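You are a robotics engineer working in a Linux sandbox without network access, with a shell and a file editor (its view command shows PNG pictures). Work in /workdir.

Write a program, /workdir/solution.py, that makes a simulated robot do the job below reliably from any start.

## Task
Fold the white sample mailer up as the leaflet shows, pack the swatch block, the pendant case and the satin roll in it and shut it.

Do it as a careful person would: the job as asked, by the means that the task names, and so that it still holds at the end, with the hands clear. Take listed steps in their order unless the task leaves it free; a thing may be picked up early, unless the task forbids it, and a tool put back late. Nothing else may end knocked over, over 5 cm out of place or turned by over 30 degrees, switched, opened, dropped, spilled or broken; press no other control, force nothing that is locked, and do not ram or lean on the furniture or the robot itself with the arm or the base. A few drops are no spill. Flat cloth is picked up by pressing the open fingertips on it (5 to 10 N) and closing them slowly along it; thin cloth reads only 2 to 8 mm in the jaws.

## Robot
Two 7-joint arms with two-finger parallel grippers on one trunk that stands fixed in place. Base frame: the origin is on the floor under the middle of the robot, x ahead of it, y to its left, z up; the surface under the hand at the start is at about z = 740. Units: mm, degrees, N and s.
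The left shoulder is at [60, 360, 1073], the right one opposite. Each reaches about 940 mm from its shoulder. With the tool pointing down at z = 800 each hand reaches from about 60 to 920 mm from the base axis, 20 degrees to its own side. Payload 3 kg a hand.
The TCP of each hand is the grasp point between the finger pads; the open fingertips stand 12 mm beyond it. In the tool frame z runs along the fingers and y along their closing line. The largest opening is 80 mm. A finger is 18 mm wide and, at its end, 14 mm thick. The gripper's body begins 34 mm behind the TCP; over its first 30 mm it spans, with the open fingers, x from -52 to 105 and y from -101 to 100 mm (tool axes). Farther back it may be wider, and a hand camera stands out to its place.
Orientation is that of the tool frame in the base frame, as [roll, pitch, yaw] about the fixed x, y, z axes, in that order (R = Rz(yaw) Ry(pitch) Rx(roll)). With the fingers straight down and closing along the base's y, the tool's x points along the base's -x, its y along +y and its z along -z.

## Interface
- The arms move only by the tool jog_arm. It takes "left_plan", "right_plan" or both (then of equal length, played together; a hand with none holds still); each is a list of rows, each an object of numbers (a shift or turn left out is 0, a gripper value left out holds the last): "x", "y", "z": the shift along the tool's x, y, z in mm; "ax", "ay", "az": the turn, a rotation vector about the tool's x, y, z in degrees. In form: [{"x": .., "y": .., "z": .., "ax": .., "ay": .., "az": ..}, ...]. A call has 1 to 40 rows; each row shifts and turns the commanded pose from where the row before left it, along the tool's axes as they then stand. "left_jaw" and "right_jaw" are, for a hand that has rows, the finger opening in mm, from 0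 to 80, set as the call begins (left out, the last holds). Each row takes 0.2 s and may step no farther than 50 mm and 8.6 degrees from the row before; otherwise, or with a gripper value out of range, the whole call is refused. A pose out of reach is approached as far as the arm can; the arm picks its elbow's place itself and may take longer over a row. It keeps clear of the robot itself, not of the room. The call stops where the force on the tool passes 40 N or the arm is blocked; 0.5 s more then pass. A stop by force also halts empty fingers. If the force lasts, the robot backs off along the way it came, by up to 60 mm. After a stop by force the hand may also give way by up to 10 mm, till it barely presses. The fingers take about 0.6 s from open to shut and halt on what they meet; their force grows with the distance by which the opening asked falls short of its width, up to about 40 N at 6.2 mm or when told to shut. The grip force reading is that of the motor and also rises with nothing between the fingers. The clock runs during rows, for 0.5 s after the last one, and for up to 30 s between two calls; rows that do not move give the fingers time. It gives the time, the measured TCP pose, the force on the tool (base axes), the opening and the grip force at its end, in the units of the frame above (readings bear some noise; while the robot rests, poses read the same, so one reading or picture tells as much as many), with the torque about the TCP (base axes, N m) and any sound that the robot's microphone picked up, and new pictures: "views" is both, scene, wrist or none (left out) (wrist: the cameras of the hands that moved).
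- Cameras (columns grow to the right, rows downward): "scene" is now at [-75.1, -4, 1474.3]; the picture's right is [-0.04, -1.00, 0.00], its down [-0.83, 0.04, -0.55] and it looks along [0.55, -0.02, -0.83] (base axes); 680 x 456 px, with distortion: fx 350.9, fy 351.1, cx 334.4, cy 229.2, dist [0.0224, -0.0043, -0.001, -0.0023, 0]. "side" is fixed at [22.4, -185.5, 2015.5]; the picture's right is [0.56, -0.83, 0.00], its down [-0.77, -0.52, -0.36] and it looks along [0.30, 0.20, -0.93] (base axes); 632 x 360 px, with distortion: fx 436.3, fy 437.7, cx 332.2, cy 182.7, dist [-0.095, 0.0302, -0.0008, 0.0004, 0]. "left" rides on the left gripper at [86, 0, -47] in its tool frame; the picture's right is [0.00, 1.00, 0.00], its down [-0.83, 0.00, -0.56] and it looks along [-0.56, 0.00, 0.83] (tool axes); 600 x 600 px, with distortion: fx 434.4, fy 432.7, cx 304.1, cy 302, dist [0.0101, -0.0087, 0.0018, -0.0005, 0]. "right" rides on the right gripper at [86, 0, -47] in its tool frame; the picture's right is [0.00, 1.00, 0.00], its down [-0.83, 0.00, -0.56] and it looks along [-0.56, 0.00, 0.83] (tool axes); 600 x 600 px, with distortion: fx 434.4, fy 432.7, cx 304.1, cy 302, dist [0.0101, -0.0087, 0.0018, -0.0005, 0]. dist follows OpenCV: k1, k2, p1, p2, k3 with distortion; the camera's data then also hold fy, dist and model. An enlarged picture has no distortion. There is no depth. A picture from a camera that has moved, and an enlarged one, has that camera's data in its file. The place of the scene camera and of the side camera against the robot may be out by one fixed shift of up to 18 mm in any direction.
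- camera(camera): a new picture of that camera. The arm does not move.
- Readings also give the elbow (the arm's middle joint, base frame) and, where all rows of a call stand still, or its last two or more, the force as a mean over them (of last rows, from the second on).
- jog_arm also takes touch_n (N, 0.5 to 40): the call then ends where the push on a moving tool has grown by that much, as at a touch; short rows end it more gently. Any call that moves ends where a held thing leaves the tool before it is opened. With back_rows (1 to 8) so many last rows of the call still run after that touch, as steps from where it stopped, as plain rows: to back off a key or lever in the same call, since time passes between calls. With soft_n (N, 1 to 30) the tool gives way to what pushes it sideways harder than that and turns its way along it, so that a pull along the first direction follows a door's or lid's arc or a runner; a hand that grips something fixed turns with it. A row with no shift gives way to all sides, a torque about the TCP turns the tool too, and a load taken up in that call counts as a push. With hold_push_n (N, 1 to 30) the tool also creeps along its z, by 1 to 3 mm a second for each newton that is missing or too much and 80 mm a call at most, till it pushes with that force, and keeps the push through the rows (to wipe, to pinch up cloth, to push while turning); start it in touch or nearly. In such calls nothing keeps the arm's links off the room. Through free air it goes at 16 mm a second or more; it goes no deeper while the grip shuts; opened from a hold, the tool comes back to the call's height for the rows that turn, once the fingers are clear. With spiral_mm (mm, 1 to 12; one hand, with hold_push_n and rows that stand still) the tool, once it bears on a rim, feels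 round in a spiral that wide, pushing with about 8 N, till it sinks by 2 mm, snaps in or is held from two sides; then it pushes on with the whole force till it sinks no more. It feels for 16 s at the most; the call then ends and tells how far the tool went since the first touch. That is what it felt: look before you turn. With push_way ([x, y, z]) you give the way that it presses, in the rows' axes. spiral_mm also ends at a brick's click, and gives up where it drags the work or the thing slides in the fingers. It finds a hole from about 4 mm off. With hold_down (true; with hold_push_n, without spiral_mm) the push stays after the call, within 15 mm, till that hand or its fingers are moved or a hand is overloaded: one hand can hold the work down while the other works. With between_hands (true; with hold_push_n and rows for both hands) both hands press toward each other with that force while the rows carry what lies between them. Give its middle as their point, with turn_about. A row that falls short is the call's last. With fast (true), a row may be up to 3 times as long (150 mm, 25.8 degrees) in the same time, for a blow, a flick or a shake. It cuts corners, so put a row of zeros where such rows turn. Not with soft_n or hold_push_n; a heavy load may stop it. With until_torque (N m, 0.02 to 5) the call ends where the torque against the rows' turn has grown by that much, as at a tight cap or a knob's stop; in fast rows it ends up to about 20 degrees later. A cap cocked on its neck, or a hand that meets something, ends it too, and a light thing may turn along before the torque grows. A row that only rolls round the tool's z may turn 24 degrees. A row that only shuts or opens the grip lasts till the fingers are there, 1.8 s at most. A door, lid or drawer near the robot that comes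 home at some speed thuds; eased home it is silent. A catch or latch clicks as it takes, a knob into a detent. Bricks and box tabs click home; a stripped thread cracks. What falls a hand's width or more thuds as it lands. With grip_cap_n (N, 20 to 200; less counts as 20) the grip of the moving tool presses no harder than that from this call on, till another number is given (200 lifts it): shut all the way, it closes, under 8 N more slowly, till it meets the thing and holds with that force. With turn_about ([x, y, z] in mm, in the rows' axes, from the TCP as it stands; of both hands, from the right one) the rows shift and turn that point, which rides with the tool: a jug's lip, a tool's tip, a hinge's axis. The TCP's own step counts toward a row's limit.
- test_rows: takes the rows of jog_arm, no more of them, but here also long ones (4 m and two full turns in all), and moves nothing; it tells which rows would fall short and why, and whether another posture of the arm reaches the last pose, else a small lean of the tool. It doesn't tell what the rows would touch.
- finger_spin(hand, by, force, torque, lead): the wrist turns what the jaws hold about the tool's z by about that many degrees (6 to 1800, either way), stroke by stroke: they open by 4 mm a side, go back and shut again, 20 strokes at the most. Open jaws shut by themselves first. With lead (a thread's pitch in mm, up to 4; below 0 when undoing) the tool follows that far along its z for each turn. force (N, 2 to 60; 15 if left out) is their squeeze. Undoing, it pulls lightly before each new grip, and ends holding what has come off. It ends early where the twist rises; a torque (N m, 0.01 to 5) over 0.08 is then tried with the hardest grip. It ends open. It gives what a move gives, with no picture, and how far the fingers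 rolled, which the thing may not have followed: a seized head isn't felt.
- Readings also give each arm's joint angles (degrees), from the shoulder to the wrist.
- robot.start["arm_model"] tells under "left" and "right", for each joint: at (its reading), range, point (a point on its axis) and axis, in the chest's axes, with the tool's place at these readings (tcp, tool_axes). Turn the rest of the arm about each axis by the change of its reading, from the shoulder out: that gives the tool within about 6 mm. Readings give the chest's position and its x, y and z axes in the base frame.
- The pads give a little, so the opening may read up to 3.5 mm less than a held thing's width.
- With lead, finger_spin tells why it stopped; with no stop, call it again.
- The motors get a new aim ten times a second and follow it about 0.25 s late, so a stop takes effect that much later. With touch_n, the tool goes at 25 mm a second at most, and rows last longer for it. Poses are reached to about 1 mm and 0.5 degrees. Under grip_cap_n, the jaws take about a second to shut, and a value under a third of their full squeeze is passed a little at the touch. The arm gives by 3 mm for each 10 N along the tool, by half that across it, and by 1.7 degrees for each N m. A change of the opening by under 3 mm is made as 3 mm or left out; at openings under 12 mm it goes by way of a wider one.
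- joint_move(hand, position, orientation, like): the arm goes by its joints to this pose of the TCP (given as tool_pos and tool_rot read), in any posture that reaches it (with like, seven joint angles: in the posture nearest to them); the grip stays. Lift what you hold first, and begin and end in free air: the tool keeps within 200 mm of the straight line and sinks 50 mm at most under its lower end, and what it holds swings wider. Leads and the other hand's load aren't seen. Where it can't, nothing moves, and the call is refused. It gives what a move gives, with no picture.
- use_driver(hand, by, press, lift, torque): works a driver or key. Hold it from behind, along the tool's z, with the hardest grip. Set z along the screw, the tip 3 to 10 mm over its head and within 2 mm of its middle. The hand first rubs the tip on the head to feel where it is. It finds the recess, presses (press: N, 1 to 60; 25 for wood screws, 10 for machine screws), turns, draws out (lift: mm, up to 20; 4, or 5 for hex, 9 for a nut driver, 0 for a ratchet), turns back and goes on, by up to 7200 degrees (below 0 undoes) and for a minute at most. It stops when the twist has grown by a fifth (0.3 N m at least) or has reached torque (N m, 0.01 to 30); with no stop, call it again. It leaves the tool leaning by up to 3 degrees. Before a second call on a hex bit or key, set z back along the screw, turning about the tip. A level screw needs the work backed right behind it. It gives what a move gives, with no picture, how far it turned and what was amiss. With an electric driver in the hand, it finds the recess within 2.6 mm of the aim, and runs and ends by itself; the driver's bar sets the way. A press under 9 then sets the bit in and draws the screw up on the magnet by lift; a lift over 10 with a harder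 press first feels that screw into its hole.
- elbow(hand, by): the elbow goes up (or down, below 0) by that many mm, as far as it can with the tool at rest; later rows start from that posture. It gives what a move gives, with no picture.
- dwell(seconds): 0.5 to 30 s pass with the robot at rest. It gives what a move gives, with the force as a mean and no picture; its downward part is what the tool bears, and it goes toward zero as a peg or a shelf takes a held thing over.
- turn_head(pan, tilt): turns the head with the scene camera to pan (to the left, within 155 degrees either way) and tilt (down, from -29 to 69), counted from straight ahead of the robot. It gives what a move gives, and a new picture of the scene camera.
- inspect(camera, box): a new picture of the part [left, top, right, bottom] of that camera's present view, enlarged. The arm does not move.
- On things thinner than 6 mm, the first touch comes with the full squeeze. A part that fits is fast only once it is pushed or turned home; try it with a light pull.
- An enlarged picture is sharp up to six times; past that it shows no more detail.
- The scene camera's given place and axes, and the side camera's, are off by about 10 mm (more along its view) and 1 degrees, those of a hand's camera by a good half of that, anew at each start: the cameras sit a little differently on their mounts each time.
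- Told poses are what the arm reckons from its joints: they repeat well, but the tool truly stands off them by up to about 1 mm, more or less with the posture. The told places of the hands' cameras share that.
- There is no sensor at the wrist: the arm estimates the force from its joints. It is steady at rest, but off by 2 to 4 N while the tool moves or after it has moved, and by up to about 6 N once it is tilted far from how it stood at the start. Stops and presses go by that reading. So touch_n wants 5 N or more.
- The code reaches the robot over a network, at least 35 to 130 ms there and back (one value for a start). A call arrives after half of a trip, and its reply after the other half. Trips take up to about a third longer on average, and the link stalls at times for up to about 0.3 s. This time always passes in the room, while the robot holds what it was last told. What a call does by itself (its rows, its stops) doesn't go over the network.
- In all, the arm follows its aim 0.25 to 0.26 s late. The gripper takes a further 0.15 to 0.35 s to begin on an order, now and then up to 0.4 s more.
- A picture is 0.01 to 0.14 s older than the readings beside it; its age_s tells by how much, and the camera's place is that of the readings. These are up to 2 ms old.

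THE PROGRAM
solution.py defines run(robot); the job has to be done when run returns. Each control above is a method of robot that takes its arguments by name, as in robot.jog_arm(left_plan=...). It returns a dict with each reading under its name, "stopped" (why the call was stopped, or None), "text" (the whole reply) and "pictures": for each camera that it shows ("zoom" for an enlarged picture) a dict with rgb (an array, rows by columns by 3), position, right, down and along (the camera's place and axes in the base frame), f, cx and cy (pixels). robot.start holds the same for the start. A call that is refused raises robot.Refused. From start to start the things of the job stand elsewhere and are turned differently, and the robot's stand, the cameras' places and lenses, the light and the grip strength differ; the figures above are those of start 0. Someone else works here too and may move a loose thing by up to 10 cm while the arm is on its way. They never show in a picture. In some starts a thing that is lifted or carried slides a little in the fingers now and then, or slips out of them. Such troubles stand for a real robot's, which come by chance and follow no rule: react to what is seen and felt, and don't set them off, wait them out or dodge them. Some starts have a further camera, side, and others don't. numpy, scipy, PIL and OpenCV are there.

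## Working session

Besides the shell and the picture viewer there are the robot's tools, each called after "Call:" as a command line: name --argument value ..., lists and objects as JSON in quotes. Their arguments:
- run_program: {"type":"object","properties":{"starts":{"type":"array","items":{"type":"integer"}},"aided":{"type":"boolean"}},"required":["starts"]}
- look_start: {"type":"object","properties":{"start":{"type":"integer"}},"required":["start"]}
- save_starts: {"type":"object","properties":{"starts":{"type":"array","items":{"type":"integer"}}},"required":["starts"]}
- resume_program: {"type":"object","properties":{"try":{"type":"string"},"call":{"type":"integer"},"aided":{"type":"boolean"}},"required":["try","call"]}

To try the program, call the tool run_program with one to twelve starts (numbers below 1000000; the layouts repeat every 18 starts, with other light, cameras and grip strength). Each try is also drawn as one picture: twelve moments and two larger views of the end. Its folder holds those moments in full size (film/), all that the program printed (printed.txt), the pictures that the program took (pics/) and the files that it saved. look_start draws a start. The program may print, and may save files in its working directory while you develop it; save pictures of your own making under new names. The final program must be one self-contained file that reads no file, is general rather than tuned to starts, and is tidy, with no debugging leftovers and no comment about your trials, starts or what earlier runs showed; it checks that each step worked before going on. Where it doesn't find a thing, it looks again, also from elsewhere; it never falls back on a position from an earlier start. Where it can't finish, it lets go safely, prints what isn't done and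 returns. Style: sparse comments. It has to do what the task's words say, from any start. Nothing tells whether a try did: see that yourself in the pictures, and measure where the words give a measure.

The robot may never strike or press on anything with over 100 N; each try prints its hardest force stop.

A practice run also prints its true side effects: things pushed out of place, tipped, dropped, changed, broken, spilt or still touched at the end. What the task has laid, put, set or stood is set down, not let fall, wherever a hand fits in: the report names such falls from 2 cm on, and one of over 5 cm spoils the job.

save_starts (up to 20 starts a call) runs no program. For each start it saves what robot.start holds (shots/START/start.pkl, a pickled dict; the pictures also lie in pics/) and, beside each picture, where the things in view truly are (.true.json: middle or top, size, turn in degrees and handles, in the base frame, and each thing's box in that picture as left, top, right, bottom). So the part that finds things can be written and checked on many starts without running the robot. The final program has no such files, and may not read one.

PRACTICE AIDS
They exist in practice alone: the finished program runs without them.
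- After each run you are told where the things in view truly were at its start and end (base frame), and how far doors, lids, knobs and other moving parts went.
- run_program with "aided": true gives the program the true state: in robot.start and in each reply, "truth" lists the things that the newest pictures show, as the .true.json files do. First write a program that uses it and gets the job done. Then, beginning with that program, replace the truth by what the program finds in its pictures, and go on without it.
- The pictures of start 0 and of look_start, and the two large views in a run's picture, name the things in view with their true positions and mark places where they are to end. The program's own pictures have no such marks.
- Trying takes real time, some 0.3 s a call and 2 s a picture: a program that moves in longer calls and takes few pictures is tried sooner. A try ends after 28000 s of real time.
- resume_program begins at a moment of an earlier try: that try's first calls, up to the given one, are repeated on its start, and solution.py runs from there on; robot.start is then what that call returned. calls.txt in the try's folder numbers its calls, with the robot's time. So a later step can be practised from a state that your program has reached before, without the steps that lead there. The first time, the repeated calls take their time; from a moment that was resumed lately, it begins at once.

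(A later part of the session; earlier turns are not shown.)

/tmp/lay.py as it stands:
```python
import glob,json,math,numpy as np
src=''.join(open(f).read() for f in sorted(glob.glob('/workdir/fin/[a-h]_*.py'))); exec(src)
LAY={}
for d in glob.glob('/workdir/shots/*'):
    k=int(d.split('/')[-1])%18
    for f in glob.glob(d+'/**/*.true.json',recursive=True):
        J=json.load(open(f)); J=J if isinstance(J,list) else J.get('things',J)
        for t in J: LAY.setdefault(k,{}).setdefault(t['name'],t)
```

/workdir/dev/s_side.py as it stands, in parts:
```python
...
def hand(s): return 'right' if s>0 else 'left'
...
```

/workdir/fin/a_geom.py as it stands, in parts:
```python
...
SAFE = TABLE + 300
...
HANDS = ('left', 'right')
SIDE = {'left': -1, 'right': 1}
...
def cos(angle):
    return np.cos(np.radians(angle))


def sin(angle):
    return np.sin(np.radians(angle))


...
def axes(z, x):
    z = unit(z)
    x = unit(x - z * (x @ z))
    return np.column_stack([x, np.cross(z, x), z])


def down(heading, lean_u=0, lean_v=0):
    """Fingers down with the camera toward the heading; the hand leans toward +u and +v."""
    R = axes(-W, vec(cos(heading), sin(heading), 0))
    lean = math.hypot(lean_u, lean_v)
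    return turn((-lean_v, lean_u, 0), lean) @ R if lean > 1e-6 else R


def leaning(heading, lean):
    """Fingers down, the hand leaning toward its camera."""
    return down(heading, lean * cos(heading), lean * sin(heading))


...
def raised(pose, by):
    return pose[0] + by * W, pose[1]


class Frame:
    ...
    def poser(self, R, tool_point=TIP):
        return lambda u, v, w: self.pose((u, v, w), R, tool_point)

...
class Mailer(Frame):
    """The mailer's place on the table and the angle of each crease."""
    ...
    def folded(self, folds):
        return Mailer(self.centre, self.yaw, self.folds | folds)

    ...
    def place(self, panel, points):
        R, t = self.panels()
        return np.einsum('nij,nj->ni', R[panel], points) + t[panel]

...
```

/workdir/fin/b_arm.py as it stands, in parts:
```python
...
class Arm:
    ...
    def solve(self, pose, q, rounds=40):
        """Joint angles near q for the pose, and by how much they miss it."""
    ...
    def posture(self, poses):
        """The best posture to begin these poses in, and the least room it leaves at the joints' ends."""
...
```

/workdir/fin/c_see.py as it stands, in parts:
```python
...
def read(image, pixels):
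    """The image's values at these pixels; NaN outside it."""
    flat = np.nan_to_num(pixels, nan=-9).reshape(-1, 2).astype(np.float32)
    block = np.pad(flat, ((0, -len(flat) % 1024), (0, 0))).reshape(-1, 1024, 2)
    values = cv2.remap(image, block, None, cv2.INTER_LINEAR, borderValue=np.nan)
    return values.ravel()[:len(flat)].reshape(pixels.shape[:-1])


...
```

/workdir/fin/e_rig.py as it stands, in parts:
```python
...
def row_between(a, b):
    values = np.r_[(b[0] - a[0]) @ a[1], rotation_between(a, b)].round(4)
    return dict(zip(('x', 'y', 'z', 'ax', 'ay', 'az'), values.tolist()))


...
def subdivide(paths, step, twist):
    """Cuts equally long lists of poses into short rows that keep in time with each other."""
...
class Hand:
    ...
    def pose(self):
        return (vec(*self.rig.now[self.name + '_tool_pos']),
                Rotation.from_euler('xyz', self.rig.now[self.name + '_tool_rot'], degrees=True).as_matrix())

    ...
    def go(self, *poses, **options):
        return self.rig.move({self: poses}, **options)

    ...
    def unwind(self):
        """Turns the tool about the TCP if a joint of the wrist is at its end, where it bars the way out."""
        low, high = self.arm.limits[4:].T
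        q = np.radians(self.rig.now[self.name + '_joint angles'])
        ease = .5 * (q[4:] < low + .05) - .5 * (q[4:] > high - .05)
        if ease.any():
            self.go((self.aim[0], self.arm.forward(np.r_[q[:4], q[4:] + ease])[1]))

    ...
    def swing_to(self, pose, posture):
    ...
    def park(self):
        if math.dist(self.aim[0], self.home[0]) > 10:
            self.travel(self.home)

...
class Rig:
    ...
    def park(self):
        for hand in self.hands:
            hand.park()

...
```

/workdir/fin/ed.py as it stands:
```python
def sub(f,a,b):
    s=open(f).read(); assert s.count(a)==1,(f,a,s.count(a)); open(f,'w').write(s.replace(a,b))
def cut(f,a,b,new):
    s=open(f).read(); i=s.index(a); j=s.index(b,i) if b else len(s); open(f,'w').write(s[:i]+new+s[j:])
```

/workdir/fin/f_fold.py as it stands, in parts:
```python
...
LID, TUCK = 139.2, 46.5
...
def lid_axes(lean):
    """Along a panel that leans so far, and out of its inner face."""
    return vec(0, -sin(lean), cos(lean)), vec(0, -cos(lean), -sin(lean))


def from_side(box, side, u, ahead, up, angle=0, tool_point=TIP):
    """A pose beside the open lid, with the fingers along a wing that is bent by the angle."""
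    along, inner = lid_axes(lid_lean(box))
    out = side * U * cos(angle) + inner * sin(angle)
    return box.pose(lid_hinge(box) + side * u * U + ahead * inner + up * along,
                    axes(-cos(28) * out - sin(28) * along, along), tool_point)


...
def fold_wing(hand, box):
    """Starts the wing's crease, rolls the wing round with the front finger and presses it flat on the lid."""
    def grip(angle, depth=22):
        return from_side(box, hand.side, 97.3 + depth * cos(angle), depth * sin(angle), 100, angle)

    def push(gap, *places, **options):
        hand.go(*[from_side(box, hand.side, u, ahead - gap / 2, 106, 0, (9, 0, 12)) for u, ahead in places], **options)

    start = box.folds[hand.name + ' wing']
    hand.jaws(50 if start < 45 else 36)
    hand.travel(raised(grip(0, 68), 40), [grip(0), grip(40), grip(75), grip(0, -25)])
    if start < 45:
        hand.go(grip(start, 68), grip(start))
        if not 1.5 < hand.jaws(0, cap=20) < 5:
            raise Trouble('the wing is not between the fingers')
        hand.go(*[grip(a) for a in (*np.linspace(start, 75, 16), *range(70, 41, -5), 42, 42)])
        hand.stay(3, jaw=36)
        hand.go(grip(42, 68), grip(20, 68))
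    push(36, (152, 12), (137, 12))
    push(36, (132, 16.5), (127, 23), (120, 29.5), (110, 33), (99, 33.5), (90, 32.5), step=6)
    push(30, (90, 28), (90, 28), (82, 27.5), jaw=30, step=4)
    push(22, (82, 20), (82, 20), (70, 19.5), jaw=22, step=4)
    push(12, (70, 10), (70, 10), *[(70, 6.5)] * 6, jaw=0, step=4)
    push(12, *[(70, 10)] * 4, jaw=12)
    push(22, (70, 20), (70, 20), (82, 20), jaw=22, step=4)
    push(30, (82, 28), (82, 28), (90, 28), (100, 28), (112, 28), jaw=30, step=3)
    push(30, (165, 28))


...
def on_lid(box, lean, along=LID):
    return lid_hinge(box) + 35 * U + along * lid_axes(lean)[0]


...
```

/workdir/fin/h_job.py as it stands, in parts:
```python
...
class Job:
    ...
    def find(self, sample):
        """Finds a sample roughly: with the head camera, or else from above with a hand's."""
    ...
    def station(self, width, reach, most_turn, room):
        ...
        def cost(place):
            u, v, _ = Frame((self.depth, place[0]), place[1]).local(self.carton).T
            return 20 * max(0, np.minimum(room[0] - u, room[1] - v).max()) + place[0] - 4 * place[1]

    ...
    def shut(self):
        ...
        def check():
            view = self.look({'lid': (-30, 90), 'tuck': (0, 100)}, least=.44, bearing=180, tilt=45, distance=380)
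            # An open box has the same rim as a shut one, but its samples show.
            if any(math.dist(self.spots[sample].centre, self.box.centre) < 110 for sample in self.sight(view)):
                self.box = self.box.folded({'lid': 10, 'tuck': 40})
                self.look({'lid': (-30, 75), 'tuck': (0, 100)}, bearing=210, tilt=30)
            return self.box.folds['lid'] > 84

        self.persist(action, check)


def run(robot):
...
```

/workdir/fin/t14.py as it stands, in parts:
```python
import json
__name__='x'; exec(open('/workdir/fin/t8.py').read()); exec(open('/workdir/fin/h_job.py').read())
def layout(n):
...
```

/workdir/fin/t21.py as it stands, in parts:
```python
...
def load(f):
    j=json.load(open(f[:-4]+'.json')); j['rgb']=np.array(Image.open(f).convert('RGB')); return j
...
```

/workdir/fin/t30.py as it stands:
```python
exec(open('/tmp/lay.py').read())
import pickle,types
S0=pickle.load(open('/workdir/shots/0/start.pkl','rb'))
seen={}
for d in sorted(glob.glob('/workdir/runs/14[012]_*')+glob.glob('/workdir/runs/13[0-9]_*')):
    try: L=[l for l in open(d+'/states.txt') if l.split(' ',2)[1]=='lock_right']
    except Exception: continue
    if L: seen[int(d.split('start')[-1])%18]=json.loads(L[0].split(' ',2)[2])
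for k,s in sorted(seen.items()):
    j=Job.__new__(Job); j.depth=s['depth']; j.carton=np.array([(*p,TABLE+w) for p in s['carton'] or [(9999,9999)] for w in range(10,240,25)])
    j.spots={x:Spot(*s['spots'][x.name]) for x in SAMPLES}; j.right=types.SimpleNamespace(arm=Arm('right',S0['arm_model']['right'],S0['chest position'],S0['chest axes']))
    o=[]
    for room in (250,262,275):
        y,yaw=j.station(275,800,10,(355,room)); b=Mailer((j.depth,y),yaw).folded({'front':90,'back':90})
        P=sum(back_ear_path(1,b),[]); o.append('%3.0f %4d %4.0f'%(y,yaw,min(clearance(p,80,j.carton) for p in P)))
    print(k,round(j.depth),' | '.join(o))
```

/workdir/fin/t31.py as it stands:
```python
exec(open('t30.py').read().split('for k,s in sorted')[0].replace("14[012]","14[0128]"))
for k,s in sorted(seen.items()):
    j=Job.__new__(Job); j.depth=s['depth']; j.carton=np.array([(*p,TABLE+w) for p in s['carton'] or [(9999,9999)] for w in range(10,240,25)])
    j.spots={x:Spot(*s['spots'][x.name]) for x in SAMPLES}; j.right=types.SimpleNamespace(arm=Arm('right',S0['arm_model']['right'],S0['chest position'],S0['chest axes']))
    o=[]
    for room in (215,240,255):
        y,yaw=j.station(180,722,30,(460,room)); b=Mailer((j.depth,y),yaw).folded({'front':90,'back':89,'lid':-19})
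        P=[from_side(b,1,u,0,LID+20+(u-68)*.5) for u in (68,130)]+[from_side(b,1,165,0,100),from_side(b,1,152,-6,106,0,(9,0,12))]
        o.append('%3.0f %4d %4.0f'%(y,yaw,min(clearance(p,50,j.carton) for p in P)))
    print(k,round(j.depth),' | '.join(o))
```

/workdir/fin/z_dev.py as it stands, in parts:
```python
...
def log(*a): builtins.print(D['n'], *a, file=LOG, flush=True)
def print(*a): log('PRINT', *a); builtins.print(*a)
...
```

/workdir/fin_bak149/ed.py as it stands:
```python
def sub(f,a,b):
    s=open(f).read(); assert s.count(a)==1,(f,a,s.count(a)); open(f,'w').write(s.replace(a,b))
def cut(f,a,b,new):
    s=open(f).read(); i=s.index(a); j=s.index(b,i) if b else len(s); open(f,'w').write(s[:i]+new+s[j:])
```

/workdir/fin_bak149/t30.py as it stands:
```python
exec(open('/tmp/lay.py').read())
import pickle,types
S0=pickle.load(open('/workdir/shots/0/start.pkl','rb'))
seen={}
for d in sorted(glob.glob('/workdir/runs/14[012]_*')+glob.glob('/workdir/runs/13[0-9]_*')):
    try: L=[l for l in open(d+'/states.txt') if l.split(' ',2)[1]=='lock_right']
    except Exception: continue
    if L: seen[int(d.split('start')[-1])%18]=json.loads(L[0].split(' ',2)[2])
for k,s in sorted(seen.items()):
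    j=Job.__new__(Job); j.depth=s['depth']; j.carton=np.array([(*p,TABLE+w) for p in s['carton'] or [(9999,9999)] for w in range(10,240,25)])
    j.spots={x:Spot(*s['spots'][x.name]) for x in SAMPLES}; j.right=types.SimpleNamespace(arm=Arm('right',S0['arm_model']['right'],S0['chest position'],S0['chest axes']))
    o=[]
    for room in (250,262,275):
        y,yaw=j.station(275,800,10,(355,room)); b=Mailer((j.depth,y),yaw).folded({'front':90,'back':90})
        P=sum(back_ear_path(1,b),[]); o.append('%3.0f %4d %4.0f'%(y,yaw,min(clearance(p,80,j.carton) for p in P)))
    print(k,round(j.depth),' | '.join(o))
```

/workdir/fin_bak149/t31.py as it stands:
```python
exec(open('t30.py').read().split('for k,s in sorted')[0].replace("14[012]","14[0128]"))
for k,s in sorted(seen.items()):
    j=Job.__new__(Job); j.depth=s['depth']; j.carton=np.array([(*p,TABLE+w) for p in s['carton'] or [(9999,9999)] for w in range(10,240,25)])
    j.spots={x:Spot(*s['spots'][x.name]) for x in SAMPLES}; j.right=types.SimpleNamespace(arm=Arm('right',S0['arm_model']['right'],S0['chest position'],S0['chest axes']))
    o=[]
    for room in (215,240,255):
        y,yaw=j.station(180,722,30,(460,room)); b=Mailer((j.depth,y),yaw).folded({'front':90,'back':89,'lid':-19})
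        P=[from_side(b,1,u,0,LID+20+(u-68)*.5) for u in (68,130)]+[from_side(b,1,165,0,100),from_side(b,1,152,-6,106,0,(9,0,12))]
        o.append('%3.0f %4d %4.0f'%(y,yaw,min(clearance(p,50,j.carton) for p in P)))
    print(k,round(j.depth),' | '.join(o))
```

```bash
cd /workdir/fin; cat > t33.py <<'E'
exec(open('/tmp/lay.py').read())
import pickle
from multiprocessing import Pool
S0=pickle.load(open('/workdir/shots/0/start.pkl','rb'))
A={h:Arm(h,S0['arm_model'][h],S0['chest position'],S0['chest axes']) for h in HANDS}
F={'front': 89, 'back': 89, 'lid': -15, 'tuck': 0}
def hi(p): return raised(p,max(0,SAFE-p[0][2]))
def rooms(a):
    depth,y,yaw=a; b=Mailer((depth,y),yaw).folded(F); o=[]
    at=b.poser(leaning(0,42)); o.append(A['right'].posture([hi(at(170,0,150)),at(170,0,150),at(110.5,0,55)])[0])
    for h in HANDS:
        at=lambda u: from_side(b,SIDE[h],u,0,LID+20+(u-68)*.5)
        o.append(A[h].posture([hi(raised(at(130),40)),raised(at(130),40),at(68)])[0])
    def grip(lean,bend,depth=18):
        along=lid_axes(lean+bend)[0]; return b.pose(on_lid(b,lean)+depth*along,axes(-along,-U))
    o.append(A['left'].posture([hi(grip(-16,0,110)),grip(-16,0),grip(15,0),grip(-4,55)])[0])
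    return '/'.join('%3.0f'%max(x,-99) for x in o)
if __name__=='__main__':
  print('pin/holdL/holdR/tuck', (-90,-100,-110,-115,-120,-125))
  with Pool(4) as P:
    for depth in (400,430,460,500,530):
      for y in (160,200,220,240):
        print(depth,y,' | '.join(P.map(rooms,[(depth,y,yaw) for yaw in (-90,-100,-110,-115,-120,-125)])))
E
python3 t33.py; grep -h "pin_box" -A1 /workdir/runs/14[1289]_*/log.txt | grep "<" | head -0; for d in /workdir/runs/14[1289]_*; do echo $(basename $d) $(( ${d##*start} % 18 )) $(grep -h "FIT" $d/log.txt | tail -1 | cut -c1-50); done | sort -k2 -n
```

```text
pin/holdL/holdR/tuck (-90, -100, -110, -115, -120, -125)
400 160  26/ 40/ 46/ 19 |  20/ 48/ 40/ 17 |  16/ 53/ 32/-99 |  13/ 48/ 28/-99 | -68/ 43/ 26/-99 | -99/ 38/ 21/-99
400 200  30/ 42/ 44/ 14 |  25/ 49/ 44/-73 |  20/ 51/ 36/-99 |  13/ 46/ 33/-99 | -99/ 42/ 27/-99 | -99/ 37/ 17/-99
400 220  32/ 43/ 43/  2 |  27/ 50/ 46/-99 |  21/ 50/ 38/-99 |  14/ 45/ 36/-99 | -99/ 41/ 26/-99 | -99/ 36/ 15/-99
400 240  35/ 44/ 43/  0 |  30/ 50/ 46/-99 |  22/ 49/ 41/-99 |  17/ 44/ 34/-99 | -99/ 40/ 24/-99 | -99/ 36/ 14/-99
430 160  30/ 46/ 45/ 23 |  24/ 54/ 45/ 21 |  20/ 46/ 36/-99 |  17/ 40/ 33/-99 |   7/ 35/ 30/-99 | -99/ 29/ 26/-99
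430 200  34/ 47/ 43/ 19 |  28/ 54/ 45/-81 |  25/ 44/ 40/-99 |  19/ 39/ 37/-99 |  11/ 34/ 32/-99 | -99/ 28/ 22/-99
430 220  36/ 48/ 42/ 17 |  31/ 53/ 45/-99 |  25/ 43/ 43/-99 |  20/ 38/ 39/-99 |  16/ 33/ 30/-99 | -99/ 28/ 20/-99
430 240  39/ 49/ 41/ -7 |  33/ 51/ 44/-99 |  26/ 41/ 45/-99 |  21/ 37/ 38/-99 |  19/ 32/ 29/-99 | -68/ 27/ 19/-99
460 160  35/ 52/ 43/ 27 |  28/ 50/ 45/ 26 |  23/ 38/ 41/ 24 |  22/ 32/ 37/-99 |  16/ 26/ 34/-99 |   3/ 19/ 30/-99
460 200  39/ 53/ 41/ 24 |  32/ 47/ 44/ 22 |  28/ 36/ 45/-99 |  23/ 30/ 41/-99 |  18/ 24/ 36/-99 | -99/ 18/ 26/-99
460 220  41/ 54/ 40/ 22 |  35/ 46/ 43/-99 |  30/ 35/ 47/-99 |  24/ 29/ 44/-99 |  20/ 23/ 35/-99 | -77/ 17/ 25/-99
460 240  43/ 55/ 39/ 21 |  37/ 44/ 42/-99 |  31/ 34/ 47/-99 |  25/ 28/ 43/-99 |  21/ 22/ 34/-99 | -21/ 16/ 24/-99
500 160  41/ 52/ 41/ 29 |  34/ 40/ 43/ 28 |  29/ 26/ 46/ 12 |  27/ 19/ 43/-82 |  22/ 11/ 40/-90 |  16/  2/ 35/ 29
500 200  45/ 50/ 39/ 30 |  38/ 38/ 41/ 21 |  33/ 24/ 45/-99 |  29/ 17/ 47/-99 |  23/  9/ 41/-99 |  20/  1/ 32/ 15
500 220  47/ 48/ 37/ 29 |  40/ 36/ 41/ 16 |  35/ 23/ 44/-99 |  30/ 16/ 47/-99 |  25/  8/ 40/-99 |  22/ -3/ 31/-99
500 240  49/ 46/ 34/ 27 |  42/ 34/ 40/ 11 |  38/ 21/ 44/-99 |  31/ 14/ 47/-99 |  26/  7/ 39/-99 |  23/-52/ 30/-99
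530 160  46/ 45/ 37/ 19 |  38/ 32/ 41/ 18 |  33/ 16/ 44/  0 |  31/  7/ 46/-23 |  26/-99/ 45/-29 |  21/-99/ 39/ -6
530 200  50/ 43/ 32/ 24 |  42/ 29/ 39/ 22 |  37/ 14/ 43/-53 |  35/  5/ 45/-61 |  28/-99/ 46/ 26 |  23/-99/ 36/ 18
530 220  52/ 41/ 30/ 25 |  44/ 28/ 38/ 17 |  39/ 12/ 42/-72 |  36/  3/ 45/-75 |  29/-99/ 45/ 26 |  25/-99/ 35/-19
530 240  50/ 39/ 27/ 27 |  47/ 26/ 37/ 12 |  42/ 10/ 42/-86 |  37/  1/ 44/ 29 |  30/-99/ 44/ 17 |  26/-99/ 34/-99
142_start36 0 477 FIT left q0.64 [469. 207.] -93 mv [2. 2.] err
142_start37 1 480 FIT left q0.76 [467. 200.] -116 mv [-1. 3.] e
148_start55 1 535 FIT left q0.75 [465. 199.] -115 mv [-0. 2.] e
149_start73 1 446 FIT left q0.70 [461. 214.] -123 mv [-12. -5.]
148_start38 2 480 FIT left q0.71 [463. 203.] -120 mv [-1. 2.] e
149_start56 2 479 FIT left q0.68 [462. 240.] -120 mv [-1. 2.] e
142_start39 3 463 FIT left q0.65 [479. 200.] -97 mv [1. 2.] err
142_start40 4 478 FIT left q0.80 [500. 202.] -90 mv [0. 3.] err
142_start41 5 477 FIT left q0.74 [466. 201.] -100 mv [-0. 2.] e
141_start24 6 478 FIT left q0.56 [459. 200.] -101 mv [1. 2.] err
141_start25 7 475 FIT left q0.71 [461. 206.] -106 mv [-3. 3.] e
148_start43 7 482 FIT left q0.74 [463. 205.] -105 mv [-1. 1.] e
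149_start61 7 480 FIT left q0.76 [466. 203.] -115 mv [-0. 3.] e
141_start26 8 462 FIT left q0.68 [473. 203.] -95 mv [-0. 3.] er
148_start44 8 498 FIT left q0.73 [466. 200.] -100 mv [-0. 2.] e
141_start27 9 459 FIT left q0.70 [466. 204.] -92 mv [-0. 3.] er
141_start28 10 481 FIT left q0.69 [466. 243.] -90 mv [-0. 3.] er
149_start64 10 475 FIT left q0.74 [462. 243.] -91 mv [-1. 2.] er
141_start29 11 494 FIT left q0.62 [465. 200.] -100 mv [-1. 2.] e
148_start47 11 501 FIT left q0.70 [466. 199.] -100 mv [-0. 3.] e
149_start65 11 488 FIT left q0.70 [462. 208.] -105 mv [-8. 1.] e
141_start30 12 481 FIT left q0.71 [468. 212.] -94 mv [-2. 3.] er
148_start48 12 474 FIT left q0.68 [461. 239.] -91 mv [-0. 2.] er
141_start31 13 460 FIT left q0.67 [470. 203.] -93 mv [1. 2.] err
142_start32 14 476 FIT left q0.77 [464. 201.] -91 mv [-0. 3.] er
148_start50 14 476 FIT left q0.80 [463. 200.] -91 mv [-1. 3.] er
149_start68 14 475 FIT left q0.76 [467. 200.] -101 mv [-0. 2.] e
142_start33 15 460 FIT left q0.72 [445. 205.] -94 mv [-0. 2.] er
148_start51 15 461 FIT left q0.75 [439. 210.] -96 mv [0. 2.] err
142_start34 16 481 FIT left q0.77 [461. 203.] -90 mv [-1. 3.] er
142_start35 17 514 FIT left q0.72 [551. 187.] -95 mv [0. 2.] err
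149_start71 17 478 FIT left q0.63 [536. 190.] -106 mv [-1. 4.] e
```

```bash
cd /workdir/fin; cat > x3.py <<'E'

def run(robot):
    job = Job(robot); rig = job.rig; rig.park()
    F = {'front': 89, 'back': 89, 'lid': -14, 'tuck': 0}
    def probe(hand, pose, then, path):
        high = raised(pose, max(0, SAFE - pose[0][2]))
        room, q = hand.arm.posture([high, pose, *then])
        ok = hand.swing_to(high, q)
        P = [hand.aim, pose, *path]
        t = robot.test_rows(**{hand.name + '_plan': [row_between(a, b) for a, b in zip(P, P[1:])]})['text'] if ok else 'refused'
        hand.park()
        t = t.replace('\n', ' ')
        return '%4.0f %s' % (max(room, -99), 'ok' if 'every row' in t else t[t.find('row'):][:95].replace('(1 is at the shoulder)', ''))
    for depth, y in ((430, 200), (430, 240), (460, 200), (460, 240), (500, 200), (535, 186)):
        for yaw in (-100, -106, -112, -116, -120, -124):
            box = Mailer((depth, y), yaw).folded(F)
            at = box.poser(leaning(0, 42))
            a = probe(rig.right, at(170, 0, 150), [at(110.5, 0, 55)], [at(110.5, 0, 65), at(110.5, 0, 48), at(110.5, 0, 65), at(170, 0, 130), at(170, 0, 300)])
            def grip(lean, bend, depth=18):
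                along = lid_axes(lean + bend)[0]
                return box.pose(on_lid(box, lean) + depth * along, axes(-along, -U))
            gap = 46
            def on_end(lean, bend, above=0):
                along, inner = lid_axes(lean + bend)
                return box.pose(on_lid(box, lean) + TUCK * along - 1.5 * sin(bend) * inner + above * W, down(180, 0, 15), (0, -gap / 2 - 7, 12))
            def astride(lean, bend, depth):
                along, inner = lid_axes(lean + bend)
                slant = math.degrees(math.asin((depth * sin(bend) + 1.5 - 1.5 * cos(bend)) / gap))
                return box.pose(on_lid(box, lean) + depth * along - 1.5 * inner, down(180, 0, 90 - lean - slant), (0, -gap / 2, 12))
            def on_top(lean, slant, above=0):
                return box.pose(on_lid(box, lean, 95) - (1.5 + above) * lid_axes(lean)[1], down(180, 0, 90 - lean - slant), (0, gap / 2, 12))
            path = [grip(-15, 0), grip(12, 0), grip(-4, 0), grip(-4, 20), grip(-4, 40), grip(-4, 55), grip(0, 27), grip(0, 27, 62), raised(grip(0, 27, 62), 25), on_end(0, 27, 40), on_end(0, 27), on_end(12, 72), astride(17, 82, 38), astride(42, 107, 28), astride(65, 117, 25), astride(77, 117, 21), on_top(78, 20), on_top(92, 2), on_top(90, 2, 100), on_top(90, 2, 250)]
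            b = probe(rig.left, grip(-15, 0, 110), [grip(-15, 0), grip(15, 0), grip(-4, 55)], path)
            def wg(angle, d=22): return from_side(box, -1, 97.3 + d * cos(angle), d * sin(angle), 100, angle)
            c = probe(rig.left, raised(wg(0, 68), 40), [wg(0), wg(40), wg(75), wg(0, -25)], [wg(0), wg(25), wg(50), wg(75), wg(42), wg(42, 68), wg(20, 68), wg(0, 55), wg(0, -25), wg(0, 68), raised(wg(0, 68), 150)])
            log(depth, y, yaw, 'PIN', a, '| TUCK', b, '| WING', c)
E
./mk extra=x3.py
```

```text
(no output)
```

Call:
run_program --starts '[1]' --aided true

```text
start 1: the program ran to its end; ended at 674 s after 327 calls; force stops 0; side effects: none; picture: runs/152_start1/film.png
truly, at the start (base frame, mm): white sample mailer middle [381.0, 93.0, 741.0], turned -75.0 degrees; swatch block middle [283.0, -301.0, 758.0], turned 128.0 degrees; white sample mailer inside top [385.0, 94.0, 743.0], turned -75.0 degrees; pendant case middle [352.0, -251.0, 758.0], turned 121.0 degrees; satin roll middle [422.0, -202.0, 758.0], turned 125.0 degrees; mailing box lid middle [688.0, -374.0, 900.0], turned to 25.6 degrees (shut 0.0, open 125.0); mailing box middle [690.0, -374.0, 781.0], turned 93.0 degrees; white sample mailer lid middle [569.0, 143.0, 741.0], turned to 0.0 degrees (shut 90.0, open 0.0); white sample mailer back wall middle [476.0, 119.0, 741.0], turned to -0.0 degrees (shut 90.0, open 0.0); sample board middle [352.0, -251.0, 744.0], turned 125.0 degrees; white sample mailer left lid wing middle [542.0, 257.0, 741.0], turned to 0.0 degrees (shut 90.0, open 0.0); white sample mailer tuck flap middle [659.0, 167.0, 741.0], turned to 0.0 degrees (shut 90.0, open 0.0); white sample mailer left back ear middle [439.0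, 251.0, 741.0], turned to 0.0 degrees (shut 90.0, open 0.0); white sample mailer right lid wing middle [602.0, 32.0, 741.0], turned to 0.0 degrees (shut 90.0, open 0.0); leaflet middle [812.0, 132.0, 873.0], turned -90.0 degrees; white sample mailer right back ear middle [510.0, -14.0, 741.0], turned to 0.0 degrees (shut 90.0, open 0.0)
truly, at the end (base frame, mm): white sample mailer middle [381.0, 93.0, 741.0], turned -75.0 degrees; swatch block middle [283.0, -301.0, 758.0], turned 128.0 degrees; white sample mailer inside top [385.0, 94.0, 743.0], turned -75.0 degrees; pendant case middle [352.0, -251.0, 758.0], turned 121.0 degrees; satin roll middle [422.0, -202.0, 758.0], turned 125.0 degrees; mailing box lid middle [688.0, -374.0, 900.0], turned to 25.6 degrees (shut 0.0, open 125.0)
truly, parts that move: mailing box lid turns from 0 (shut) to 125 (open) degrees: 25.6 at the start, 25.6 to 25.6 on the way, 25.6 at the end; white sample mailer lid turns from 90 (shut) to 0 (open) degrees: 0 at the start, 0 to 0 on the way, 0 at the end; white sample mailer back wall turns from 90 (shut) to 0 (open) degrees: -0 at the start, -0 to -0 on the way, -0 at the end; white sample mailer left lid wing turns from 90 (shut) to 0 (open) degrees: 0 at the start, 0 to 0 on the way, 0 at the end; white sample mailer tuck flap turns from 90 (shut) to 0 (open) degrees: 0 at the start, 0 to 0 on the way, 0 at the end; white sample mailer left back ear turns from 90 (shut) to 0 (open) degrees: 0 at the start, 0 to 0 on the way, 0 at the end; white sample mailer right lid wing turns from 90 (shut) to 0 (open) degrees: 0 at the start, 0 to 0 on the way, 0 at the end; white sample mailer right back ear turns from 90 (shut) to 0 (open) degrees: 0 at the start, 0 to 0 on the way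, 0 at the end
```

```bash
cd /workdir/runs/152_start1; cut -d' ' -f2- log.txt | sed 's/; another posture of the arm reaches the last pose//g; s/degrees/d/g; s/at its end//g' | cut -c1-240
```

```text
430 200 -100 PIN   28 ok | TUCK  -80 ok | WING   25 ok
430 200 -106 PIN   26 ok | TUCK  -99 ok | WING   26 ok
430 200 -112 PIN   22 ok | TUCK  -99 ok | WING   27 ok
430 200 -116 PIN   18 ok | TUCK  -99 ok | WING   28 ok
430 200 -120 PIN   11 ok | TUCK  -99 ok | WING   29 ok
430 200 -124 PIN  -99 ok | TUCK  -99 ok | WING   29 ok
430 240 -100 PIN   33 ok | TUCK  -99 ok | WING   24 ok
430 240 -106 PIN   31 ok | TUCK  -99 ok | WING   25 ok
430 240 -112 PIN   24 ok | TUCK  -99 ok | WING   26 ok
430 240 -116 PIN   20 ok | TUCK  -99 ok | WING   27 ok
430 240 -120 PIN   19 ok | TUCK  -99 ok | WING   28 ok
430 240 -124 PIN  -73 ok | TUCK  -99 ok | WING   26 ok
460 200 -100 PIN   32 ok | TUCK   22 ok | WING   30 ok
460 200 -106 PIN   30 ok | TUCK  -99 ok | WING   31 ok
460 200 -112 PIN   27 ok | TUCK  -99 ok | WING   32 ok
460 200 -116 PIN   22 ok | TUCK  -99 ok | WING   30 ok
460 200 -120 PIN   18 ok | TUCK  -99 ok | WING   24 ok
460 200 -124 PIN   16 ok | TUCK  -99 ok | WING   19 ok
460 240 -100 PIN   37 ok | TUCK  -99 ok | WING   29 ok
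460 240 -106 PIN   34 ok | TUCK  -99 ok | WING   30 ok
460 240 -112 PIN   29 ok | TUCK  -99 ok | WING   31 ok
460 240 -116 PIN   24 ok | TUCK  -99 ok | WING   27 ok
460 240 -120 PIN   21 ok | TUCK  -99 ok | WING   21 ok
460 240 -124 PIN  -23 ok | TUCK  -99 ok | WING   16 ok
500 200 -100 PIN   38 ok | TUCK   21 ok | WING   34 ok
500 200 -106 PIN   35 ok | TUCK    9 ok | WING   32 ok
500 200 -112 PIN   32 ok | TUCK  -99 ok | WING   23 ok
500 200 -116 PIN   28 ok | TUCK  -99 ok | WING   17 ok
500 200 -120 PIN   23 ok | TUCK  -99 ok | WING   10 ok
500 200 -124 PIN   21 ok | TUCK   26 ok | WING    2 ok
535 186 -100 PIN   42 ok | TUCK   22 ok | WING   32 ok
535 186 -106 PIN   38 ok | TUCK    0 ok | WING   22 ok
535 186 -112 PIN   35 ok | TUCK  -34 ok | WING   11 ok
535 186 -116 PIN   34 ok | TUCK  -40 ok | WING    3 ok
535 186 -120 PIN   28 ok | TUCK  -32 ok | WING  -99 ok
535 186 -124 PIN   24 ok | TUCK   24 ok | WING  -99 ok
```

```bash
cd /workdir/fin; cat > x4.py <<'E'

def run(robot):
    job = Job(robot); rig = job.rig; box = job.box; hand = rig.right
    at = box.poser(leaning(0, 42)); pose = at(170, 0, 150); high = raised(pose, max(0, SAFE - pose[0][2]))
    log(box.centre, box.yaw)
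    for roll in (-45, 80, -170):
        q = np.radians([20, 10, 0, 125, 0, 50, roll]); first = None
        for p in (high, pose, at(110.5, 0, 55)):
            q, m = hand.arm.solve(p, q); log(roll, np.degrees(q).round(), round(m)); first = q if first is None else first
        ok = hand.swing_to(high, first); log(ok, rig.now['right_joint angles'])
        P = [hand.aim, pose, at(110.5, 0, 55)]
        log('long', robot.test_rows(right_plan=[row_between(a, b) for a, b in zip(P, P[1:])])['text'])
        P = [hand.aim] + subdivide([P], 45, 7)[0]
        log('short', robot.test_rows(right_plan=[row_between(a, b) for a, b in zip(P, P[1:])])['text'])
        hand.park()
    log(hand.arm.posture([high, pose, at(110.5, 0, 55)]))
E
./mk run=151_start73 at=pin_box extra=x4.py
```

```text
resume 151_start73 465
```

Call:
resume_program --try "149_start73" --call 379 --aided true

```text
start 73: the program ran to its end; ended at 729 s after 12 calls; force stops 0; side effects: none; picture: runs/153_start73/film.png
truly, at the start (base frame, mm): white sample mailer middle [381.0, 94.0, 741.0], turned -75.0 degrees; swatch block middle [283.0, -300.0, 758.0], turned 128.0 degrees; white sample mailer inside top [385.0, 95.0, 743.0], turned -75.0 degrees; pendant case middle [353.0, -251.0, 758.0], turned 121.0 degrees; satin roll middle [422.0, -202.0, 758.0], turned 125.0 degrees; mailing box lid middle [688.0, -374.0, 900.0], turned to 25.6 degrees (shut 0.0, open 125.0); mailing box middle [690.0, -374.0, 781.0], turned 93.0 degrees; leaflet middle [812.0, 132.0, 873.0], turned -90.0 degrees; white sample mailer lid middle [569.0, 144.0, 741.0], turned to 0.0 degrees (shut 90.0, open 0.0); white sample mailer tuck flap middle [659.0, 167.0, 741.0], turned to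 0.0 degrees (shut 90.0, open 0.0); white sample mailer right lid wing middle [602.0, 32.0, 741.0], turned to 0.0 degrees (shut 90.0, open 0.0); white sample mailer back wall middle [476.0, 119.0, 741.0], turned to -0.0 degrees (shut 90.0, open 0.0); white sample mailer left lid wing middle [542.0, 257.0, 741.0], turned to 0.0 degrees (shut 90.0, open 0.0); white sample mailer right back ear middle [510.0, -14.0, 741.0], turned to 0.0 degrees (shut 90.0, open 0.0); sample board middle [353.0, -251.0, 744.0], turned 125.0 degrees; white sample mailer left back ear middle [439.0, 251.0, 741.0], turned to 0.0 degrees (shut 90.0, open 0.0)
truly, at the end (base frame, mm): white sample mailer middle [459.0, 199.0, 741.0], turned -120.0 degrees; swatch block middle [484.0, 237.0, 752.0], turned 150.0 degrees; white sample mailer inside top [463.0, 197.0, 743.0], turned -120.0 degrees; pendant case middle [416.0, 178.0, 752.0], turned 60.0 degrees; satin roll middle [467.0, 148.0, 752.0], turned 125.0 degrees; mailing box lid middle [688.0, -374.0, 900.0], turned to 25.6 degrees (shut 0.0, open 125.0); white sample mailer left front ear middle [478.0, 310.0, 767.0], turned to 89.6 degrees (shut 90.0, open 0.0); white sample mailer left wall top middle [512.0, 290.0, 794.0], turned to 94.0 degrees (shut 90.0, open 0.0)
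truly, parts that move: mailing box lid turns from 0 (shut) to 125 (open) degrees: 25.6 at the start, 25.6 to 25.6 on the way, 25.6 at the end; white sample mailer lid turns from 90 (shut) to 0 (open) degrees: 0 at the start, -16.1 to 0 on the way, -16.1 at the end; white sample mailer tuck flap turns from 90 (shut) to 0 (open) degrees: 0 at the start, -0.1 to 0 on the way, -0.1 at the end; white sample mailer right lid wing turns from 90 (shut) to 0 (open) degrees: 0 at the start, 0 to 0.6 on the way, 0.6 at the end; white sample mailer back wall turns from 90 (shut) to 0 (open) degrees: -0 at the start, -0 to 89.3 on the way, 89.3 at the end; white sample mailer left lid wing turns from 90 (shut) to 0 (open) degrees: 0 at the start, -0.1 to 0 on the way, -0.1 at the end; white sample mailer right back ear turns from 90 (shut) to 0 (open) degrees: 0 at the start, 0 to 0 on the way, 0 at the end; white sample mailer left back ear turns from 90 (shut) to 0 (open) degrees: 0 at the start, 0 to 0 on the way, 0 at the end
```

```bash
cd /workdir/runs/153_start73; cut -d' ' -f2- log.txt | cut -c1-240
```

```text
[455.1 215.8 740. ] -123.84827015235453
-45 [ 52.  -9.  11. 151.  42.  -5. -35.] 0
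-45 [ 64.  16. -11. 154.  -7. -31.   7.] 0
-45 [ 55.  37.  -1. 137.  -2. -33.   1.] 33
True [50.8, -9.4, 12.8, 151.4, 41.8, -5.2, -35.1]
long every row is in reach
short every row is in reach
80 [ 61. -10. -10. 154. -20.  -6.  15.] 0
80 [ 53.  15.   2. 154.  -1. -31.  -1.] 0
80 [ 54.  37.   1. 137.  -0. -33.  -1.] 33
True [59.1, -10.0, -8.0, 153.5, -20.2, -5.7, 15.4]
long every row is in reach
short every row is in reach
-170 [ 47.  -9.  18. 150.  50.  -4. -42.] 0
-170 [ 64.  16. -11. 154.  -7. -31.   6.] 0
-170 [ 55.  37.  -1. 137.  -2. -33.   1.] 33
True [47.8, -9.5, 16.2, 150.9, 45.5, -4.8, -37.8]
long every row is in reach
short every row is in reach
(np.float64(-98.0219802194334), array([ 1.1, -0.2, -0.2,  2.7, -0.4, -0.1,  0.3]))
```

```bash
cd /workdir/fin; cp h_job.py /tmp/h_job.keep; sed -i 's/for room in (215,240,255)/for room in (255,)/' t31.py; sed -i 's/for room in (250,262,275)/for room in (262,)/' t30.py
for c in "20 * max(0, np.minimum(room[0] - u, room[1] - v).max()) + place[0] - 4 * place[1]" "6 * max(0, np.minimum(room[0] - u, room[1] - v).max()) + place[0] + (place[1] + 90) ** 2 / 4" "4 * max(0, np.minimum(room[0] - u, room[1] - v).max()) + place[0] + (place[1] + 90) ** 2 / 4"; do cp /tmp/h_job.keep h_job.py; python3 - "$c" <<'E'
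import sys
s=open('h_job.py').read(); a="20 * max(0, np.minimum(room[0] - u, room[1] - v).max()) + place[0] - 4 * place[1]"; assert a in s
open('h_job.py','w').write(s.replace(a,sys.argv[1]))
E
n=$((n+1)); paste <(python3 t31.py) <(python3 t30.py | cut -d' ' -f3-) > /tmp/o$n; done; cp /tmp/h_job.keep h_job.py; paste /tmp/o1 /tmp/o2 /tmp/o3
```

```text
0 460 200 -100   76	200  -90   70	0 460 200 -100   76	200  -90   70	0 460 200 -100   76	200  -90   70
1 460 200 -120   65	200  -90   77	1 460 241  -90  159	200  -90   77	1 460 241  -90  159	200  -90   77
2 460 241 -120    0	333  -90   32	2 460 241 -120    0	333  -90   32	2 460 241 -120    0	333  -90   32
3 460 200 -105   57	200  -90   43	3 460 200 -105   57	200  -90   43	3 460 200 -105   57	200  -90   43
4 496 200  -90   20	274  -90   66	4 496 200  -90   20	274  -90   66	4 496 200  -90   20	274  -90   66
5 460 200 -105   43	212  -90   35	5 460 200 -105   43	212  -90   35	5 460 200 -105   43	212  -90   35
6 460 215 -105   83	200  -90   63	6 460 215 -105   83	200  -90   63	6 460 211 -105   80	200  -90   63
7 460 205 -115   12	333  -90   32	7 460 235 -110    9	333  -90   32	7 460 235 -110    9	333  -90   32
8 460 200 -110   89	200  -90   81	8 460 226 -105  112	200  -90   81	8 460 222 -105  108	200  -90   81
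9 460 200  -90  191	200  -90  165	9 460 200  -90  191	200  -90  165	9 460 200  -90  191	200  -90  165
10 460 200 -115   97	200  -90   99	10 460 241  -90  173	200  -90   99	10 460 241  -90  173	200  -90   99
11 460 200 -105   10	262  -90   46	11 460 200 -105   10	262  -90   46	11 460 200 -105   10	262  -90   46
12 460 237  -90  177	200  -90  101	12 460 237  -90  177	200  -90  101	12 460 237  -90  177	200  -90  101
13 460 207  -90  174	200  -90  149	13 460 207  -90  174	200  -90  149	13 460 207  -90  174	200  -90  149
14 460 200 -100   20	227 -100   30	14 460 200 -100   20	227 -100   30	14 460 200 -100   20	227 -100   30
15 430 200 -100   74	200  -90   74	15 430 200 -100   74	200  -90   74	15 430 200 -100   74	200  -90   74
16 460 200  -95   68	250  -90  103	16 460 200  -95   68	250  -90  103	16 460 200  -95   68	250  -90  103
17 533 186 -100   46	286  -90  112	17 533 186 -100   46	286  -90  112	17 533 186 -100   46	286  -90  112
```

```bash
cd /workdir/fin; cat > /tmp/e.py <<'E'
from ed import *
sub('h_job.py', "return 20 * max(0, np.minimum(room[0] - u, room[1] - v).max()) + place[0] - 4 * place[1]", "return 6 * max(0, np.minimum(room[0] - u, room[1] - v).max()) + place[0] + (place[1] + 90) ** 2 / 4")
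sub('f_fold.py', """        hand.go(*[grip(a) for a in (*np.linspace(start, 75, 16), *range(70, 41, -5), 42, 42)])
""", """        hand.go(*[grip(a) for a in np.linspace(start, 75, 16)])
        hand.go(*[grip(a) for a in (*range(66, 41, -6), 42, 42)])
""")
sub('h_job.py', """            return self.box.folds['lid'] > 84

""", """            return self.box.folds['lid'] > 84

        # The right wrist cannot lean far enough to pin a box that is turned further.
        self.place = self.place[0], max(self.place[1], -112)
""")
E
PYTHONPATH=. python3 /tmp/e.py; ./mk run=149_start73 at=bend_wings
```

```text
resume 149_start73 379
```

Call:
resume_program --try "149_start73" --call 379 --aided true

```text
start 73: the program ran to its end; ended at 949 s after 117 calls; force stops 0; side effects: none; picture: runs/154_start73/film.png
truly, at the start (base frame, mm): white sample mailer middle [381.0, 94.0, 741.0], turned -75.0 degrees; swatch block middle [283.0, -300.0, 758.0], turned 128.0 degrees; white sample mailer inside top [385.0, 95.0, 743.0], turned -75.0 degrees; pendant case middle [353.0, -251.0, 758.0], turned 121.0 degrees; satin roll middle [422.0, -202.0, 758.0], turned 125.0 degrees; mailing box lid middle [688.0, -374.0, 900.0], turned to 25.6 degrees (shut 0.0, open 125.0); mailing box middle [690.0, -374.0, 781.0], turned 93.0 degrees; leaflet middle [812.0, 132.0, 873.0], turned -90.0 degrees; white sample mailer lid middle [569.0, 144.0, 741.0], turned to 0.0 degrees (shut 90.0, open 0.0); white sample mailer tuck flap middle [659.0, 167.0, 741.0], turned to 0.0 degrees (shut 90.0, open 0.0); white sample mailer right lid wing middle [602.0, 32.0, 741.0], turned to 0.0 degrees (shut 90.0, open 0.0); white sample mailer back wall middle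 [476.0, 119.0, 741.0], turned to -0.0 degrees (shut 90.0, open 0.0); white sample mailer left lid wing middle [542.0, 257.0, 741.0], turned to 0.0 degrees (shut 90.0, open 0.0); white sample mailer right back ear middle [510.0, -14.0, 741.0], turned to 0.0 degrees (shut 90.0, open 0.0); sample board middle [353.0, -251.0, 744.0], turned 125.0 degrees; white sample mailer left back ear middle [439.0, 251.0, 741.0], turned to 0.0 degrees (shut 90.0, open 0.0)
truly, at the end (base frame, mm): white sample mailer middle [462.0, 202.0, 741.0], turned -112.0 degrees; swatch block middle [481.0, 241.0, 752.0], turned 158.0 degrees; white sample mailer inside top [466.0, 200.0, 743.0], turned -112.0 degrees; pendant case middle [422.0, 173.0, 752.0], turned 68.0 degrees; satin roll middle [477.0, 151.0, 752.0], turned 133.0 degrees; mailing box lid middle [688.0, -374.0, 900.0], turned to 25.6 degrees (shut 0.0, open 125.0); white sample mailer left wall top middle [501.0, 299.0, 794.0], turned to 93.4 degrees (shut 90.0, open 0.0); white sample mailer left lid wing middle [495.0, 291.0, 775.0], turned to 94.5 degrees (shut 90.0, open 0.0); white sample mailer left outer wall middle [503.0, 302.0, 768.0], turned to 89.5 degrees (shut 90.0, open 0.0)
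truly, parts that move: mailing box lid turns from 0 (shut) to 125 (open) degrees: 25.6 at the start, 25.6 to 25.6 on the way, 25.6 at the end; white sample mailer lid turns from 90 (shut) to 0 (open) degrees: 0 at the start, -17.2 to 88.8 on the way, 88.8 at the end; white sample mailer tuck flap turns from 90 (shut) to 0 (open) degrees: 0 at the start, -1.2 to 106.7 on the way, 90.8 at the end; white sample mailer right lid wing turns from 90 (shut) to 0 (open) degrees: 0 at the start, -0.1 to 172 on the way, 94.6 at the end; white sample mailer back wall turns from 90 (shut) to 0 (open) degrees: -0 at the start, -0 to 91.4 on the way, 90.9 at the end; white sample mailer left lid wing turns from 90 (shut) to 0 (open) degrees: 0 at the start, -0.1 to 172 on the way, 94.5 at the end; white sample mailer right back ear turns from 90 (shut) to 0 (open) degrees: 0 at the start, 0 to 0 on the way, 0 at the end; white sample mailer left back ear turns from 90 (shut) to 0 (open) degrees: 0 at the start, 0 to 0 on the way, 0 at the end
The mailer is folded, packed and shut.
```

```bash
cd /workdir/runs/154_start73; cut -c1-200 log.txt
```

```text
379 > bend_wings
379 > carry 200 -120
379 > hold_lid right
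385 > fold_wing left
406 > hold_lid left
413 > fold_wing right
421 SHORT ['right hand out of reach, approached as far as the arm can: row 16 (row 16: joint 5, 6 at its end (1 is at the shoulder); short by 3.0 mm and 4.0 degrees)']
441 FIT left q0.77 [458. 200.] -121 mv [ 1. -0.] err [ 0.1 -1.9] -0.6 lid -16/-16 Lw 95/95 Lt 89/94 Rw 95/95
442 > shut
442 > carry 200 -112
456 FIT left q0.77 [458. 200.] -112 mv [ 1. -2.] err [ 0.3 -1.5] -0.2 lid -15/-16 Lt 89/94
457 > pin_box right
463   < pin_box None ('r', [109.0, -0.5, 54.3], 0.0)
463 > bend_tuck left
474 > shut_lid left
493 FIT left q0.74 [461. 201.] -112 mv [-1.  2.] err [ 1.6 -0.7] -0.3 lid 87/89 tuck 95/91 Lt 89/93
495 PRINT The mailer is folded, packed and shut.
495 END lid=89 tuck=91 Lw=94 Rw=95 Li=86 Ri=87 [-43, 3, 12] [42, -26, 12] [42, 33, 12]
```

```bash
cd /workdir/fin; ./mk; awk 'length>120' [a-h]_*.py
```

```text
(no output)
```

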